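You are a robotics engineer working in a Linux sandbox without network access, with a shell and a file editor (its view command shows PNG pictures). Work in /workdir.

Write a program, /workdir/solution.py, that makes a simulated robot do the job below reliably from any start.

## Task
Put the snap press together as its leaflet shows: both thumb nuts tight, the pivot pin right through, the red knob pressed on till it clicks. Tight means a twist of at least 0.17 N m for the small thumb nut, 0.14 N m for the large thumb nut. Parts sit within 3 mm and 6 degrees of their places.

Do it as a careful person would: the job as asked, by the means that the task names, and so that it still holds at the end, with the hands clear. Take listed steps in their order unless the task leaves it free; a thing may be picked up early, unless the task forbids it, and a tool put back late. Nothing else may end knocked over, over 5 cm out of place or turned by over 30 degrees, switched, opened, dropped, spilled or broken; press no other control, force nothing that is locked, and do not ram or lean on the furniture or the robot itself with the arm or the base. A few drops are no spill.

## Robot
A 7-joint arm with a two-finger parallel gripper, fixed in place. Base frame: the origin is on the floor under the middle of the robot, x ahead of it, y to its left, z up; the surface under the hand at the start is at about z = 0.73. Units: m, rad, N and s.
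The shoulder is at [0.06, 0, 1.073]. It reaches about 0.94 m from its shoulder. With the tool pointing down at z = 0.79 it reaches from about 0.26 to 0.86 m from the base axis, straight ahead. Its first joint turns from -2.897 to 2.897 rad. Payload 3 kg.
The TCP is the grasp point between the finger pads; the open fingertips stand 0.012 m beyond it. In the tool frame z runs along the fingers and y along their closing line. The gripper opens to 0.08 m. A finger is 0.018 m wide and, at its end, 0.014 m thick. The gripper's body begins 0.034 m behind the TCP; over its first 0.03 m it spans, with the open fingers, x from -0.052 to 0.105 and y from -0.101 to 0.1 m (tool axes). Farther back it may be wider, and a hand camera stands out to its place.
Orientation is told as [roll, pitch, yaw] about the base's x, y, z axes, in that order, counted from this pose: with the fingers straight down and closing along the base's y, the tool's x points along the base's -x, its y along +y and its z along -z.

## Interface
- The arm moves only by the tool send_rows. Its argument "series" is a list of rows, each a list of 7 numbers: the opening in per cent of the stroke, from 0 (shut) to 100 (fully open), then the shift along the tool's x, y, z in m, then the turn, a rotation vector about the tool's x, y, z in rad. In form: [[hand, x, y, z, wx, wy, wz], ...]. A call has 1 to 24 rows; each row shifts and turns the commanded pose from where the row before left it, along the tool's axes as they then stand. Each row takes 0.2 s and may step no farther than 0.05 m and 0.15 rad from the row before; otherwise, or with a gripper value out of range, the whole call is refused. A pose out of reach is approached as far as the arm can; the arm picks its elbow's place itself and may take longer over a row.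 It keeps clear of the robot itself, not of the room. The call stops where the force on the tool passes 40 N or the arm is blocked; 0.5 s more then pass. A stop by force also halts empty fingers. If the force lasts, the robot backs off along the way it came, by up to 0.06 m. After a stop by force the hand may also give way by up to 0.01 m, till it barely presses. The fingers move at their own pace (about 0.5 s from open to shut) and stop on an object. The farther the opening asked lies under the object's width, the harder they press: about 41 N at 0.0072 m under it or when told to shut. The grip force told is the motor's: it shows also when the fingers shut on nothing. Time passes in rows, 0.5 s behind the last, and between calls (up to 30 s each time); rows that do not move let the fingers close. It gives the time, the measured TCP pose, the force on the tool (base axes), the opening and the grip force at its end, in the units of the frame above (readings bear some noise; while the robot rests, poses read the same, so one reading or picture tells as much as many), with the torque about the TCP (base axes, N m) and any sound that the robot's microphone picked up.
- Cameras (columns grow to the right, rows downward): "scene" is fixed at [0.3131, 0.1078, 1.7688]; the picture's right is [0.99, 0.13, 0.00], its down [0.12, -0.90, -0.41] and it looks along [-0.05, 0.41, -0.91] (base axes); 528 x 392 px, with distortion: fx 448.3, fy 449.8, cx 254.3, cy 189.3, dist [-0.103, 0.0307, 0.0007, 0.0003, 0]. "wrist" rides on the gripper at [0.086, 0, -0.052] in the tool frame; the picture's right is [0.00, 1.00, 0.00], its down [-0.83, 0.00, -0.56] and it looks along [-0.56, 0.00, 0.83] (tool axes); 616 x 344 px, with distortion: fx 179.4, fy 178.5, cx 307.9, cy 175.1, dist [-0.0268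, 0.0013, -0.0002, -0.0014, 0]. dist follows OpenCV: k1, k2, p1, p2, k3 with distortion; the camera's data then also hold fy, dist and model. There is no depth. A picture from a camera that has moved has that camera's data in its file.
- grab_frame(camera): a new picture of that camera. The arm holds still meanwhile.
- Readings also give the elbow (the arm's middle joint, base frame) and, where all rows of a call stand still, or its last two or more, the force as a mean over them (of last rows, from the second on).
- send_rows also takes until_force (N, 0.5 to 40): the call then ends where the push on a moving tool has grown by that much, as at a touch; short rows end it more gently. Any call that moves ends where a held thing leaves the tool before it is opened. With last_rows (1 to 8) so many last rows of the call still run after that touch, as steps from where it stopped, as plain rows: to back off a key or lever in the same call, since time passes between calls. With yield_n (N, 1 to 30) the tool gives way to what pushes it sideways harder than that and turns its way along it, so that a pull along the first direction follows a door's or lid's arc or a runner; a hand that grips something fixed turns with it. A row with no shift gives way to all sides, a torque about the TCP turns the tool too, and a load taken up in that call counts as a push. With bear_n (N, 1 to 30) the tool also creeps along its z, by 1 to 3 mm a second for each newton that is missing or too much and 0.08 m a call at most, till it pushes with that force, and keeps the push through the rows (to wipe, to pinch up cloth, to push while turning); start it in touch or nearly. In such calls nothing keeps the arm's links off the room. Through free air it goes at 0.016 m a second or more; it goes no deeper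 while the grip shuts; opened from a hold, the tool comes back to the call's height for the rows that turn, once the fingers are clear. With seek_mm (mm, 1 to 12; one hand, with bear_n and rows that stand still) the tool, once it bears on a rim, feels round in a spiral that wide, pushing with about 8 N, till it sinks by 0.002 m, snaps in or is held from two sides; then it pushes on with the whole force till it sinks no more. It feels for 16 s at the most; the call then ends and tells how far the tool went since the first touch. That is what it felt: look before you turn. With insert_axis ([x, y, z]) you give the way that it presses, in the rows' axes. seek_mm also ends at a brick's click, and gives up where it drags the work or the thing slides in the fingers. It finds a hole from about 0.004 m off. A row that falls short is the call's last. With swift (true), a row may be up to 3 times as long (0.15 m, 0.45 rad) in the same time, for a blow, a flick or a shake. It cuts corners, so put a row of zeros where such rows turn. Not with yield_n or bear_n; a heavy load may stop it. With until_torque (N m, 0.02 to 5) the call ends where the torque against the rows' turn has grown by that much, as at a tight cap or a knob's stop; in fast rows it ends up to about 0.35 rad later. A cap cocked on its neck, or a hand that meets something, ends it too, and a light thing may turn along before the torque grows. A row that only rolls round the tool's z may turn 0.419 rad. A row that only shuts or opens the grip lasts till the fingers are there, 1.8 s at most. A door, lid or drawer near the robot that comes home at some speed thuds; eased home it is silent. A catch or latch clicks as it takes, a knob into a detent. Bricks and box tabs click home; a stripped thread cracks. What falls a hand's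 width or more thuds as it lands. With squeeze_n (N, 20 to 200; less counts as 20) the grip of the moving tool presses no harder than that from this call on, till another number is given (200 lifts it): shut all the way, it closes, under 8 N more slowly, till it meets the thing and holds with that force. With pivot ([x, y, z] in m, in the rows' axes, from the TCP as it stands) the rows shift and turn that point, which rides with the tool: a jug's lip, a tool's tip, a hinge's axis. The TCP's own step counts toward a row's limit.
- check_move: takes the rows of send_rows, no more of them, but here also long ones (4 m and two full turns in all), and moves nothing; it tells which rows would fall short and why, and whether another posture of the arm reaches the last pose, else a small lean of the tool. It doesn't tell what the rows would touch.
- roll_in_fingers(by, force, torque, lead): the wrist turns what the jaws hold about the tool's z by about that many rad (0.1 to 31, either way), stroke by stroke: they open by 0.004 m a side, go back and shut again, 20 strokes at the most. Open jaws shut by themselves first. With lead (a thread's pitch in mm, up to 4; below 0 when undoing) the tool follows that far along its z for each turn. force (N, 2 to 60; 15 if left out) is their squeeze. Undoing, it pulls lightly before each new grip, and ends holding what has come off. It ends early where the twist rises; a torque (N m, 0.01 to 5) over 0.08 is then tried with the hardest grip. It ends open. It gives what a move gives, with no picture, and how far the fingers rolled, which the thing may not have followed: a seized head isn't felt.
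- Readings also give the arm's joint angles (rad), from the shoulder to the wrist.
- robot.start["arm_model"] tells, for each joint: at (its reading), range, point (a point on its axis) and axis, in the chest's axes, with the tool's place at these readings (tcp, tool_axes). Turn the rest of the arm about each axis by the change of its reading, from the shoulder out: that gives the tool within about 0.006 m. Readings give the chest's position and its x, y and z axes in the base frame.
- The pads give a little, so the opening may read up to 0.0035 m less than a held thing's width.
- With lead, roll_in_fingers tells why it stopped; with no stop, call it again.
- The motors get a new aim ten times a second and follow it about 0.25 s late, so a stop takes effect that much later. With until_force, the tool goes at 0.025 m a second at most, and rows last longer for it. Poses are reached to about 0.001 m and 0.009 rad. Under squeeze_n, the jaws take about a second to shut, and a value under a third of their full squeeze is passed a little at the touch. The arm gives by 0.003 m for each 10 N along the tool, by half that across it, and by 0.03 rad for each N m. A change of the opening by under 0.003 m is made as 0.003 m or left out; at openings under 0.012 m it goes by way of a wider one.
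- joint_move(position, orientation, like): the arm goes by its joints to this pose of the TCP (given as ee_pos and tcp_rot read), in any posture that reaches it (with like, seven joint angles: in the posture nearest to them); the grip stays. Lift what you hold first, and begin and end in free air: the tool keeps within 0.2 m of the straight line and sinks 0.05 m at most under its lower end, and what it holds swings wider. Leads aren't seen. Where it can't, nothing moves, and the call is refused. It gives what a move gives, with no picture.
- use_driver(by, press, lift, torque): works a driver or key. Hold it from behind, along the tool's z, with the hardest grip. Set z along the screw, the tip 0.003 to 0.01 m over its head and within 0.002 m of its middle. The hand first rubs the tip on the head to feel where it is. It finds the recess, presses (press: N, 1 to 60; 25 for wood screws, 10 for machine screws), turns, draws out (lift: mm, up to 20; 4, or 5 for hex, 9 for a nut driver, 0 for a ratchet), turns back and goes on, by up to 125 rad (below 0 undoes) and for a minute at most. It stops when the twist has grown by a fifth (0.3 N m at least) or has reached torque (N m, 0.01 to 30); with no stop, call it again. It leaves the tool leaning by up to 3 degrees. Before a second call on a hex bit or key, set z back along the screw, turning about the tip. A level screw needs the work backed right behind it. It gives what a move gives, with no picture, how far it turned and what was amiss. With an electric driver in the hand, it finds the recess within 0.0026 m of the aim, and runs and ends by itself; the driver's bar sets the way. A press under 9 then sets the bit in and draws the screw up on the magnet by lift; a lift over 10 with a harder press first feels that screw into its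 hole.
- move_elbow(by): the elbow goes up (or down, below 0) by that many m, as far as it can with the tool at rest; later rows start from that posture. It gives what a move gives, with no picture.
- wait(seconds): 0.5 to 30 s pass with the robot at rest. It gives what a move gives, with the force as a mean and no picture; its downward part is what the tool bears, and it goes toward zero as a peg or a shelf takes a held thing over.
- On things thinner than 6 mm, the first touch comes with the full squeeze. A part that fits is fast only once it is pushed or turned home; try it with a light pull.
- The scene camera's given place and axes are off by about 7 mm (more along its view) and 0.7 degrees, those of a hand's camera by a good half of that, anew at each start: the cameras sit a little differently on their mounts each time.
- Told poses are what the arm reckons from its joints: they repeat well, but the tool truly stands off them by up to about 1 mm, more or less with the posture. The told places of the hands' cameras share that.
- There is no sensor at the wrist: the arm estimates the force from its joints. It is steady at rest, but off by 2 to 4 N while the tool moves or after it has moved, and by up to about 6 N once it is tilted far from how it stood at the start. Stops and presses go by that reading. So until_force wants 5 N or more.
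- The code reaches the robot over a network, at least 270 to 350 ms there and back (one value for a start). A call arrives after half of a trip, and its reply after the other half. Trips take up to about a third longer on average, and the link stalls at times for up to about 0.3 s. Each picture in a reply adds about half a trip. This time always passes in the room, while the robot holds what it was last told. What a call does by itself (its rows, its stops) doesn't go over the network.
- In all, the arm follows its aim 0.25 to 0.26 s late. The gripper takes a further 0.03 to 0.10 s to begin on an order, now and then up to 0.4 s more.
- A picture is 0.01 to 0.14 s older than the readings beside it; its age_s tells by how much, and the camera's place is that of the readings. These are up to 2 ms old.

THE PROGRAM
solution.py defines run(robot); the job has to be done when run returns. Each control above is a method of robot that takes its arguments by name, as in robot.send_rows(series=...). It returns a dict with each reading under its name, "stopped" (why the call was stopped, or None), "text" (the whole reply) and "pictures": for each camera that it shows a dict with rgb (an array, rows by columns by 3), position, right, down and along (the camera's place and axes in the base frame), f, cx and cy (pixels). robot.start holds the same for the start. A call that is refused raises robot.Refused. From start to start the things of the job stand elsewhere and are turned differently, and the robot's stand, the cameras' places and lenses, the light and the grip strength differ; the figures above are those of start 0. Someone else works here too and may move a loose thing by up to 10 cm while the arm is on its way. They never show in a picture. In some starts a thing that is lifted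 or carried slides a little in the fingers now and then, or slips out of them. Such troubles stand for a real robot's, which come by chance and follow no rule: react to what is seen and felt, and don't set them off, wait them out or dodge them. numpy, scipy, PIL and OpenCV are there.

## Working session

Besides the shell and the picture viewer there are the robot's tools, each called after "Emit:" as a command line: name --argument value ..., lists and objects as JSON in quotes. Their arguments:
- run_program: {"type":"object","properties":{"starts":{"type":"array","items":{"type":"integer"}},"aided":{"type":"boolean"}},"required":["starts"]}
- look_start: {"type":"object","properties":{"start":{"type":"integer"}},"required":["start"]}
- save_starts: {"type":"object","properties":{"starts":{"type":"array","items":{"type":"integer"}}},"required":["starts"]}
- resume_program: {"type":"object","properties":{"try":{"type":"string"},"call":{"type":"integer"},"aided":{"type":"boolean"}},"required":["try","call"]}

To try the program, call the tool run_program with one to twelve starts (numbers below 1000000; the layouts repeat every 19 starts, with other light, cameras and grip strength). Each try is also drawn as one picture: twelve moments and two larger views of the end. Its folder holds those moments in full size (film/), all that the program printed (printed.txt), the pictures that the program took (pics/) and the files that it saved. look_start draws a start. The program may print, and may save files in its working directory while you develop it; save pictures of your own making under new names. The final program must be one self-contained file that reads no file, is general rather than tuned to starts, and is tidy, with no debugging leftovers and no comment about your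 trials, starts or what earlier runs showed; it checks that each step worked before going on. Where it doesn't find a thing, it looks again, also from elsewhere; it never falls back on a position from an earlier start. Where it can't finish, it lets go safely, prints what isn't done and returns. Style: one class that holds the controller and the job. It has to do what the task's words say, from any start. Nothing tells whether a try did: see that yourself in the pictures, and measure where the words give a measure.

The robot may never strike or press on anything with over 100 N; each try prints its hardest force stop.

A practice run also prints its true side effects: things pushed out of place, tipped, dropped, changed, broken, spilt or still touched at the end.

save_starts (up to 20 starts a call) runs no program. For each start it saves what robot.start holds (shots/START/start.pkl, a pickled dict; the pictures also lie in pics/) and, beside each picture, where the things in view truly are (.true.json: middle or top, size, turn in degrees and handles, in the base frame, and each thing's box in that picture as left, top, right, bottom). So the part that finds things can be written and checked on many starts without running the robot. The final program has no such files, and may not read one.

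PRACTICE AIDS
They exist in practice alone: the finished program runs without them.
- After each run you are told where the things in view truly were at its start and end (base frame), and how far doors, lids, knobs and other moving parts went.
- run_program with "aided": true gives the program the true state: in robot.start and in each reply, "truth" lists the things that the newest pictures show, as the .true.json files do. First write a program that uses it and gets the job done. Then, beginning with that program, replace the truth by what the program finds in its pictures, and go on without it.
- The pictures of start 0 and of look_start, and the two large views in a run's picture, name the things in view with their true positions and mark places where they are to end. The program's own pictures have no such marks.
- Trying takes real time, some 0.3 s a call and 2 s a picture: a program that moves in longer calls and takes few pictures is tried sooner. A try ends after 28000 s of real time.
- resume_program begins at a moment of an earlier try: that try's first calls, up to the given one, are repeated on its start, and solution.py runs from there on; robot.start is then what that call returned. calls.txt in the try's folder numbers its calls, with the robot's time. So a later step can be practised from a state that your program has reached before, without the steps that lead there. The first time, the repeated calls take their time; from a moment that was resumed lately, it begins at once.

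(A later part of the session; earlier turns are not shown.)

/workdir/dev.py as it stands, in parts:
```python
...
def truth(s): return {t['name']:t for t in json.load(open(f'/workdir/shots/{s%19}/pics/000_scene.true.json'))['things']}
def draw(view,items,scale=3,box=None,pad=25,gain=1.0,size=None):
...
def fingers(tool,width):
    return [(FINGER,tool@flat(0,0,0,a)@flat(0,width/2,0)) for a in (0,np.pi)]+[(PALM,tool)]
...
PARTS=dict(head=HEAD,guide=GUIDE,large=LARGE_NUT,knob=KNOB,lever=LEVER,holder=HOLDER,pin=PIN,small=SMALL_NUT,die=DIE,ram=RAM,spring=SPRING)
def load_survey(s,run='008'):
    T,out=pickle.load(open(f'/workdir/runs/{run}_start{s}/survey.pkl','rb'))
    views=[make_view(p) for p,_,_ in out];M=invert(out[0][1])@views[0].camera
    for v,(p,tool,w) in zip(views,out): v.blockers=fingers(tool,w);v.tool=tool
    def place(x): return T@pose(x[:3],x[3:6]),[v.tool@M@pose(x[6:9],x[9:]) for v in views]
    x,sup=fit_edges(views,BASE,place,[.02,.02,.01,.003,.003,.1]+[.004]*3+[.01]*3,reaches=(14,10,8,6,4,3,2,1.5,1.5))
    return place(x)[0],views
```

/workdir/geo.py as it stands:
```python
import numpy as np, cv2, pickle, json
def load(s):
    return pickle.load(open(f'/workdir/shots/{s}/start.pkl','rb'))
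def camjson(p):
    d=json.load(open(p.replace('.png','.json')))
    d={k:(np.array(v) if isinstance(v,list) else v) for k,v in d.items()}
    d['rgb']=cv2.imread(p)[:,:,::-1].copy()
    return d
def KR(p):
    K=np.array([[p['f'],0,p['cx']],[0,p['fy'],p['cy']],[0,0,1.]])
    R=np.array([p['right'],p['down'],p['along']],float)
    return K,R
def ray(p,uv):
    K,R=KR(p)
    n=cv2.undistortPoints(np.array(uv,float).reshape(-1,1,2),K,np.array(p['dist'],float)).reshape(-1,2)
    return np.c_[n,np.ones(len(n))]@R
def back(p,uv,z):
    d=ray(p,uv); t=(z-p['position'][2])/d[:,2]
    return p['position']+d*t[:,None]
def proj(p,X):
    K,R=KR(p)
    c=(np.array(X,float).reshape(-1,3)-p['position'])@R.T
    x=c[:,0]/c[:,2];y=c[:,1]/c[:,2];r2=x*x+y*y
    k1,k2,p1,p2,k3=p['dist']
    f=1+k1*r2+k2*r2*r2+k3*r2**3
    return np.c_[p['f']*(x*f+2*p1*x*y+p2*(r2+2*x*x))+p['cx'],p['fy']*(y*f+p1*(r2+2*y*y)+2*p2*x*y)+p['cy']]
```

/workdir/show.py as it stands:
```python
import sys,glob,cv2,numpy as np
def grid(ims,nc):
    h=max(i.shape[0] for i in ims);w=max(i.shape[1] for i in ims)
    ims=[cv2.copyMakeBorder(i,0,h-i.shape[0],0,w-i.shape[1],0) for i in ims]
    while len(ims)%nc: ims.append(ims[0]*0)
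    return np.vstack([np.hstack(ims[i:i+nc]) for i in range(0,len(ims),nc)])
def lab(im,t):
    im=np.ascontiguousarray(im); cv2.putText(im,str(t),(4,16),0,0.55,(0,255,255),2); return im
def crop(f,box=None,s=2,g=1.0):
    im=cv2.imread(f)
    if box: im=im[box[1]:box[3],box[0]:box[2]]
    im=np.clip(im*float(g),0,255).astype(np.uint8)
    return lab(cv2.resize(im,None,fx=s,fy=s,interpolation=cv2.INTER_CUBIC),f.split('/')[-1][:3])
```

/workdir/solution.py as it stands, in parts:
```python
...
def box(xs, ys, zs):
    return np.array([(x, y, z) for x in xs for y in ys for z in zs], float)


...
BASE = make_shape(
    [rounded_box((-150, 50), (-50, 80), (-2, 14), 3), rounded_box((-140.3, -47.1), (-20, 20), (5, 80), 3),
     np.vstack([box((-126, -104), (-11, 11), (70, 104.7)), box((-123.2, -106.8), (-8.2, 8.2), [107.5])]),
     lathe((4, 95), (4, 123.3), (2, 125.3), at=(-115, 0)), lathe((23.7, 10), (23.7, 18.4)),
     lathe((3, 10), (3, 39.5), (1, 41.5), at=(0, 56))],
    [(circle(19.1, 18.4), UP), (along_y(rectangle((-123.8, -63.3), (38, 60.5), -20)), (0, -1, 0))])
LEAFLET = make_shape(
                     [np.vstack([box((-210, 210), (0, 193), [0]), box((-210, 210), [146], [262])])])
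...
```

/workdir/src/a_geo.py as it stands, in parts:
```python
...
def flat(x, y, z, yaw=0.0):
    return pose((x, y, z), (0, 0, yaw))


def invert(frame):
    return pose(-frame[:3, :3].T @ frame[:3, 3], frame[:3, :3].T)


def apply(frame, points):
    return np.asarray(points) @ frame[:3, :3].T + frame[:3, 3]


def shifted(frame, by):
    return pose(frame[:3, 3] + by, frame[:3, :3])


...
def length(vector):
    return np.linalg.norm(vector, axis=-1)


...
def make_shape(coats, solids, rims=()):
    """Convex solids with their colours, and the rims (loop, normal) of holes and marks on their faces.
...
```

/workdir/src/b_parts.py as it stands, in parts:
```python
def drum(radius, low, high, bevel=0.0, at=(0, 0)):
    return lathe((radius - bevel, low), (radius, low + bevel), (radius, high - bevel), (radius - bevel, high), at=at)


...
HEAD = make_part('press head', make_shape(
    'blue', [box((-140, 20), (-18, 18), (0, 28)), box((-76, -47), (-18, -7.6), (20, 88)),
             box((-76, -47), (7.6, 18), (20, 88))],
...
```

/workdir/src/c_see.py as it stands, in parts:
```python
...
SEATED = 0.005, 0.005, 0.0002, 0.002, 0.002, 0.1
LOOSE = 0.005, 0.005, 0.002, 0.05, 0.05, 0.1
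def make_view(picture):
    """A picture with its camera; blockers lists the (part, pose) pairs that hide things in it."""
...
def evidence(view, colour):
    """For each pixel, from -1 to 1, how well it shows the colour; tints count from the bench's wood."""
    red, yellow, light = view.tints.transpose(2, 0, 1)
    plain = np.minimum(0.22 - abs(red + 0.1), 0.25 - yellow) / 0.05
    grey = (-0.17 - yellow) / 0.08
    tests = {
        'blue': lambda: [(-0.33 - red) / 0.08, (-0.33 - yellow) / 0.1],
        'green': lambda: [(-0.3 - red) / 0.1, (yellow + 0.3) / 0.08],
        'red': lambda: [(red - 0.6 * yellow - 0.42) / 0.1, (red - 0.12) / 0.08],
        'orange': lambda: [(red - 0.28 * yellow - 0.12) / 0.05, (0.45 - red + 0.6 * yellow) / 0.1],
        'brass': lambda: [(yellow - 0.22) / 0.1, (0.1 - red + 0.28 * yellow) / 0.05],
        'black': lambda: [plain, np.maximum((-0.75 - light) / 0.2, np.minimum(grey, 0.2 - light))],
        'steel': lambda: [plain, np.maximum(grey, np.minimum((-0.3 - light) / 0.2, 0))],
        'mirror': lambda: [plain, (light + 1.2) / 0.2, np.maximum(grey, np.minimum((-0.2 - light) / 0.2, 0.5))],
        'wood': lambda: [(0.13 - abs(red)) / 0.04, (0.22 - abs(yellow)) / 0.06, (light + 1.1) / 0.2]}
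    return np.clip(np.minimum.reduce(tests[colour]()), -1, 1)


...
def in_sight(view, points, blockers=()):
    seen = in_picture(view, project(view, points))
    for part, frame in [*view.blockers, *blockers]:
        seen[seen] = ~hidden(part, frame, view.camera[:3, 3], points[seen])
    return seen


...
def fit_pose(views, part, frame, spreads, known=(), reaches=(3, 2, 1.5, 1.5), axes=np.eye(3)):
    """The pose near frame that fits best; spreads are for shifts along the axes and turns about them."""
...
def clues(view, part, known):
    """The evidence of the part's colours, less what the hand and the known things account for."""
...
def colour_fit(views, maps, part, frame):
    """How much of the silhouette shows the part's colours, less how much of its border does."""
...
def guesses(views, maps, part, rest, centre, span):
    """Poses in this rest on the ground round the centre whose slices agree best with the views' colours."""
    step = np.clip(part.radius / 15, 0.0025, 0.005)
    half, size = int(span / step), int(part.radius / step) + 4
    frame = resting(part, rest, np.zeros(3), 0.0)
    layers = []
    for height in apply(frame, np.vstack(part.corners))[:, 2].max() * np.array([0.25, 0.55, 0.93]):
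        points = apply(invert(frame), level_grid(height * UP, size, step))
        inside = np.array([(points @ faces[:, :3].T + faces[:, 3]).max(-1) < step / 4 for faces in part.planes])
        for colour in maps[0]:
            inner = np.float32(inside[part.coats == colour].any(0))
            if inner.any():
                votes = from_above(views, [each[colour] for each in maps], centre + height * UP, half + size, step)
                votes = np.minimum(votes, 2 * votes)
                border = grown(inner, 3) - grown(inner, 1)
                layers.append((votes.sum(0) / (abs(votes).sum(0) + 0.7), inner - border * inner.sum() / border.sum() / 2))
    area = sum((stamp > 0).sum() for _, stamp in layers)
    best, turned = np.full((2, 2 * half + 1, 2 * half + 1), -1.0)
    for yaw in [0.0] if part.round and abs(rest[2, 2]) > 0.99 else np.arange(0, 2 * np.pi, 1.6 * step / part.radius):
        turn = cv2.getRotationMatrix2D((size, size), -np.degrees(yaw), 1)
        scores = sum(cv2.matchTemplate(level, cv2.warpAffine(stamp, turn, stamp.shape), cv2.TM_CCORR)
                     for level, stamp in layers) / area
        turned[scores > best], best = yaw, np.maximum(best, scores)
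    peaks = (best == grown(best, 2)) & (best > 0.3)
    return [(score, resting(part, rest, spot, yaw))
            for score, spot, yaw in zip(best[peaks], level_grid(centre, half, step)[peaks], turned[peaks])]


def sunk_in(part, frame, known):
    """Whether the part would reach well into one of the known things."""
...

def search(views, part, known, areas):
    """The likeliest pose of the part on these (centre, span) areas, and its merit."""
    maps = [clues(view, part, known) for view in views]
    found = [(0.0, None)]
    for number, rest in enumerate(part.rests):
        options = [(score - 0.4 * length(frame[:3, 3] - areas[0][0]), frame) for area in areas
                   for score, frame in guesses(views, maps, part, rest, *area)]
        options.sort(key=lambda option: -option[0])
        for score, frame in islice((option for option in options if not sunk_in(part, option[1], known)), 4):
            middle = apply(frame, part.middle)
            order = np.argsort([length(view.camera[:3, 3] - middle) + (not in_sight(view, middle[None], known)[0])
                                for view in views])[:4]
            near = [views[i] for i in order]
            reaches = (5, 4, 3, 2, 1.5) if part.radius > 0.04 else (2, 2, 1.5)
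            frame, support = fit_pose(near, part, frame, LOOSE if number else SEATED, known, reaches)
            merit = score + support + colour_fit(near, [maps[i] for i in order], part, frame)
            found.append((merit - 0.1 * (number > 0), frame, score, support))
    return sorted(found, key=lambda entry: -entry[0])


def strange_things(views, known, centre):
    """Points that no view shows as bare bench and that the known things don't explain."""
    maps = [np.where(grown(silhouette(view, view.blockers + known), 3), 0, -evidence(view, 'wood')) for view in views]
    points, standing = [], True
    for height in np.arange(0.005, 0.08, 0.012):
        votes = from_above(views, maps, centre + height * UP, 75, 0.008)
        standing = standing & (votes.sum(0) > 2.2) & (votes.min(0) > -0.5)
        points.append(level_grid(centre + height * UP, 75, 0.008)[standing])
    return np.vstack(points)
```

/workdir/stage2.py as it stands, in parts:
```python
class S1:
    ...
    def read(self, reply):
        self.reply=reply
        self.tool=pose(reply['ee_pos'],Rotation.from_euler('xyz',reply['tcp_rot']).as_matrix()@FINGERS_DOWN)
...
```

```bash
cd /workdir && cat > t6.py <<'EOF'
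exec(open('dev.py').read())
by={P.name:P for P in [*PARTS.values(),BASE,LEAFLET]};t=[]
s,P=0,RAM
F,views,known,C=pickle.load(open(f'fit{s}.pkl','rb'));known=[(by[n],f) for n,f in known if n not in(P.name,SPRING.name)]
c=np.array(truth(s)[P.name]['centre']);maps=[clues(v,P,known) for v in views]
for rest in P.rests[1:3]:
    g=sorted(guesses(views,maps,P,rest,apply(F,(-.05,-.05,-.0005)),.46),key=lambda e:-e[0])
    for i,(sc,f) in enumerate(g):
        if length(apply(f,P.middle)-c)<.03:
            f2,sup=fit_pose(views[3:8],P,f,LOOSE,known,(5,4,3,2,1.5))
            print(i,'%.2f'%sc,(apply(f,P.middle)-c)*1000,(invert(F)@f)[:3,2],sunk_in(P,f,known),'->',(apply(f2,P.middle)-c)*1000,(invert(F)@f2)[:3,2],'%.2f %.2f'%(sup,colour_fit(views[3:8],maps[3:8],P,f2)))
            t+=[draw(v,[(P,f2)],size=300,pad=12,gain=1.3) for v in views[3:8]]
for s in (0,9):
    F,views,known,C=pickle.load(open(f'fit{s}.pkl','rb'));f=dict(known)[HEAD.name]
    t+=[draw(v,[(HEAD,f)],size=300,pad=6,gain=1.6) for v in sorted(views,key=lambda v:length(v.camera[:3,3]-f[:3,3]))[:5]]
cv2.imwrite('v/a.png',grid(t,5))
EOF
python t6.py
```

```text
13 0.55 [-9.97  7.93 -9.3 ] [ 0.33 -0.94  0.07] False -> [-11.54   6.13 -13.27] [ 0.3  -0.95  0.08] 0.36 0.81
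16 0.53 [-15.94  -9.98  -9.3 ] [0.04 1.   0.07] True -> [-12.38  -7.49  -9.25] [0.06 0.99 0.1 ] 0.37 0.91
19 0.52 [ 1.97 -1.02 -9.3 ] [-0.09 -0.99  0.07] False -> [  1.3   -2.04 -10.26] [-0.1 -1.  -0. ] 0.38 0.83
25 0.49 [-9.97 -9.98  0.25] [-0.08 -0.95  0.31] False -> [-11.1   -9.85  -3.22] [-0.01 -0.96  0.29] 0.29 0.84
27 0.48 [-24.9   -7.     0.25] [0.33 0.89 0.31] False -> [-21.92  -9.54  -0.69] [0.23 0.9  0.37] 0.31 0.77
84 0.44 [13.91 10.92  0.25] [-0.95 -0.09  0.31] False -> [17.59 13.81 -5.84] [-0.93 -0.2   0.3 ] 0.26 0.80
```

View /workdir/v/a.png

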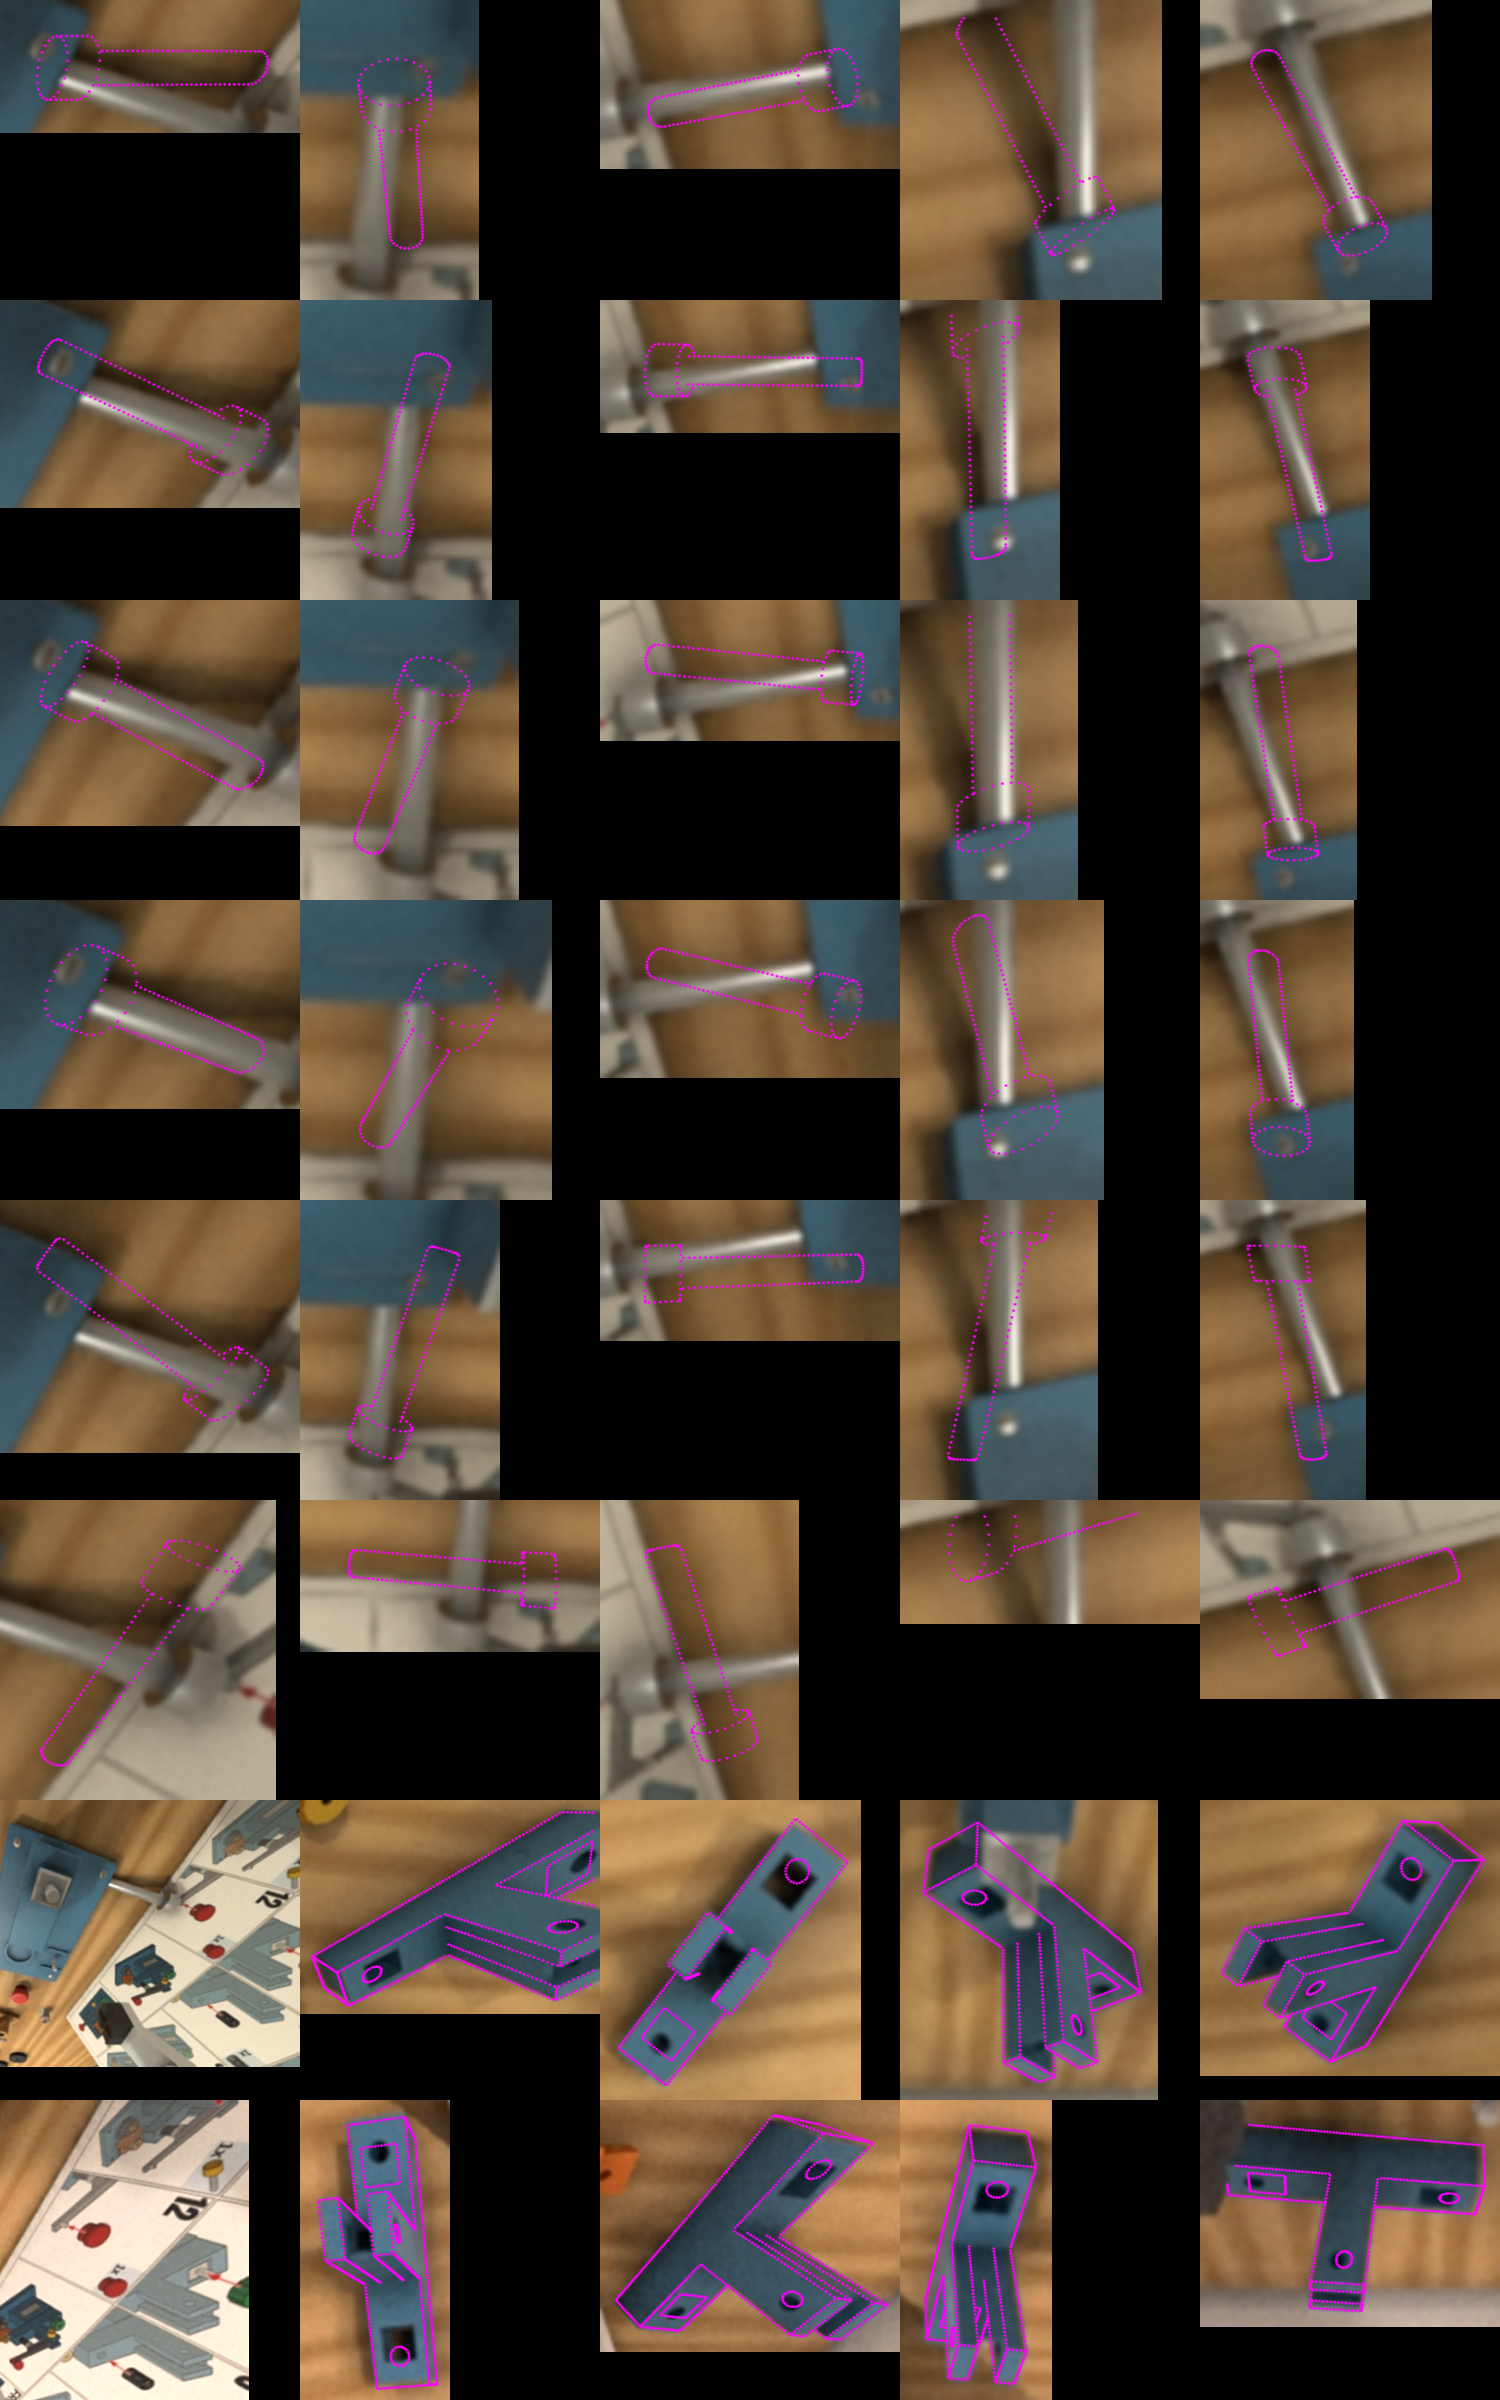

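```bash
cd /workdir && python - <<'EOF'
s=open('src/c_see.py').read()
a=s.index('def search');b=s.index('def strange_things')
s=s[:a]+'''def search(views, part, known, areas, enough=np.inf):
    """The likeliest pose of the part on these (centre, span) areas, and its merit."""
    maps = [clues(view, part, known) for view in views]
    found = [(0.0, None)]
    for number, rest in enumerate(part.rests):
        options = [(score - 0.4 * length(frame[:3, 3] - areas[0][0]), frame) for area in areas
                   for score, frame in guesses(views, maps, part, rest, *area)]
        options.sort(key=lambda option: -option[0])
        for score, frame in islice((option for option in options if not sunk_in(part, option[1], known)), 6):
            middle = apply(frame, part.middle)
            order = np.argsort([length(view.camera[:3, 3] - middle) + 1 - in_sight(view, apply(frame, part.skin[::9]), known).mean()
                                for view in views])[:4]
            near, near_maps = [views[i] for i in order], [maps[i] for i in order]
            reaches = (6, 5, 4, 3, 2, 1.5) if part.radius > 0.04 else (2, 2, 1.5)
            for yaw in [0] if part.round and abs(rest[2, 2]) > 0.99 else [0, np.pi]:
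                start = flat(*middle, yaw) @ shifted(frame, -middle)
                fitted, support = fit_pose(near, part, start, LOOSE if number else SEATED, known, reaches)
                merit = score + 1.5 * support + 0.5 * colour_fit(near, near_maps, part, fitted) - 0.1 * (number > 0)
                found.append((merit, fitted, score, support))
        if max(entry[0] for entry in found) > enough:
            break
    return sorted(found, key=lambda entry: -entry[0])


'''+s[b:]
s=s.replace("np.minimum((-0.2 - light) / 0.2, 0.5))","np.minimum((-0.2 - light) / 0.2, 0.3))")
s=s.replace("layers.append((votes.sum(0) / (abs(votes).sum(0) + 0.7),","layers.append((votes.sum(0) / (np.maximum(abs(votes), abs(votes) > 0.1).sum(0) + 0.7),")
open('src/c_see.py','w').write(s)
s=open('src/b_parts.py').read()
s=s.replace("box((-140, 20), (-18, 18), (0, 28))","box((-140, 18.5), (-18, 18), (0, 28))")
open('src/b_parts.py','w').write(s)
EOF
python t5.py 0 3 4 > o1.txt & python t5.py 9 13 17 > o2.txt; wait; sort -s -k2,2 o1.txt o2.txt | grep -v leafl
```

```text
0 head 2.50 g0.85 s0.82 d1 t0 | 1.31 g0.63 s0.37 d43 t91 4.5s
3 head 2.26 g0.85 s0.75 d1 t0 | 1.07 g0.54 s0.38 d47 t89 4.5s
4 head 2.59 g0.90 s0.85 d1 t0 | 1.47 g0.66 s0.42 d40 t84 4.0s
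9 head 2.48 g0.83 s0.84 d1 t0 | 1.44 g0.62 s0.44 d47 t90 4.5s
13 head 2.60 g0.94 s0.84 d1 t0 | 1.46 g0.68 s0.41 d41 t88 3.3s
17 head 2.59 g0.96 s0.84 d0 t0 | 1.20 g0.66 s0.35 d41 t85 3.3s
3 holder 2.73 g1.00 s0.85 d2 t0 | 1.22 g0.51 s0.35 d705 t178 3.4s
17 holder 2.69 g0.92 s0.92 d2 t0 | 1.38 g0.58 s0.33 d773 t0 5.1s
9 large 2.06 g0.67 s0.84 d0 t0 1.4s
13 lever 2.41 g0.78 s0.86 d2 t0 | 1.37 g0.47 s0.57 d77 t0 10.3s
0 pin 2.32 g0.81 s0.73 d2 t90 | 1.37 g0.70 s0.26 d414 t90 4.6s
3 pin 2.07 g0.77 s0.58 d1 t90 | 1.22 g0.57 s0.30 d369 t90 4.0s
4 pin 2.34 g0.80 s0.76 d1 t90 | 1.34 g0.74 s0.32 d502 t1 4.7s
9 pin 2.38 g0.80 s0.77 d1 t90 | 1.60 g0.73 s0.41 d334 t90 5.6s
13 pin 2.42 g0.82 s0.78 d2 t90 | 1.37 g0.62 s0.41 d31 t1 4.7s
17 pin 2.40 g0.79 s0.80 d1 t90 | 1.37 g0.82 s0.33 d373 t1 4.9s
0 ram 1.65 g0.35 s0.61 d1 t75 | 1.36 g0.42 s0.46 d746 t85 11.0s
3 ram 2.36 g0.74 s0.82 d1 t0 | 1.55 g0.58 s0.48 d396 t81 11.5s
4 ram 2.35 g0.63 s0.82 d1 t0 | 1.36 g0.45 s0.41 d134 t84 12.5s
9 ram 2.44 g0.74 s0.86 d0 t0 | 1.21 g0.30 s0.40 d494 t82 10.8s
13 ram 2.26 g0.58 s0.90 d1 t0 | 1.49 g0.46 s0.54 d173 t90 12.1s
17 ram 2.44 g0.76 s0.84 d1 t0 | 1.40 g0.42 s0.49 d520 t85 12.2s
0 spring 2.44 g0.91 s0.72 d1 t0 | 1.40 g0.51 s0.41 d448 t93 2.9s
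3 spring 2.34 g0.69 s0.77 d1 t0 | 1.56 g0.63 s0.45 d366 t90 3.8s
4 spring 2.41 g0.91 s0.68 d1 t0 | 1.28 g0.47 s0.35 d307 t0 3.3s
9 spring 2.58 g1.01 s0.72 d0 t0 | 1.29 g0.38 s0.50 d398 t94 3.3s
13 spring 2.56 g0.92 s0.78 d2 t0 | 1.45 g0.51 s0.42 d512 t92 3.9s
17 spring 2.46 g0.90 s0.73 d1 t0 | 1.60 g0.64 s0.46 d197 t90 3.4s
```

```bash
cd /workdir && cat > t6.py <<'EOF'
exec(open('dev.py').read())
st=pickle.load(open('shots/9/start.pkl','rb'));am=st['arm_model']
print([ (j['range']) for j in am['joints']] if 'joints' in am else am.keys())
F,views=load_survey(9);M=invert(views[0].tool)@views[0].camera
p0=pickle.load(open('runs/008_start9/survey.pkl','rb'))[1][0][0];C=invert(make_view(p0).camera)@views[0].camera
near=[]
for f in sorted(glob.glob('runs/005_start9/pics/*wrist.png')):
    v=make_view(camjson(f));v.camera=v.camera@C;v.blockers=fingers(v.camera@invert(M),.08);near.append(v)
known=dict(pickle.load(open('fit9.pkl','rb'))[2])
STAND=make_shape('any',[box((-71,19),(-17,43),(0,6)),drum(14,0,46,at=(-46,13)),box((-13,13),(7,13),(0,34)),box((-13,13),(28,34),(0,34))])
vs=[near[i] for i in (20,21,22,23,24,17)]
P,sup=fit_pose(vs,PIN,known[PIN.name],LOOSE);a=P[:3,2];S=flat(*P[:2,3],F[2,3]-.0005,np.arctan2(a[1],a[0])-np.pi/2);print(P[:3,3]-S[:3,3],a,sup)
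t=[draw(v,[(STAND,S),(PIN,P)],size=480,pad=6,gain=1.5) for v in vs[:4]]
vs=[near[i] for i in (7,8,9,10,3)];H,sup=fit_pose(vs,HEAD,known[HEAD.name],LOOSE);print(sup,H[2])
t+=[draw(v,[(HEAD,H)],size=480,pad=6,gain=2) for v in vs[:4]]
cv2.imwrite('v/a.png',grid(t,4));pickle.dump((F,near+views,known),open('near9.pkl','wb'))
EOF
python t6.py
```

```text
dict_keys(['at', 'range', 'point', 'axis', 'slides', 'tcp', 'tool_axes'])
[0.   0.   0.03] [ 0.77 -0.64 -0.  ] 0.6547669766527224
0.6499611007413221 [ 0.   -0.    1.    0.73]
```

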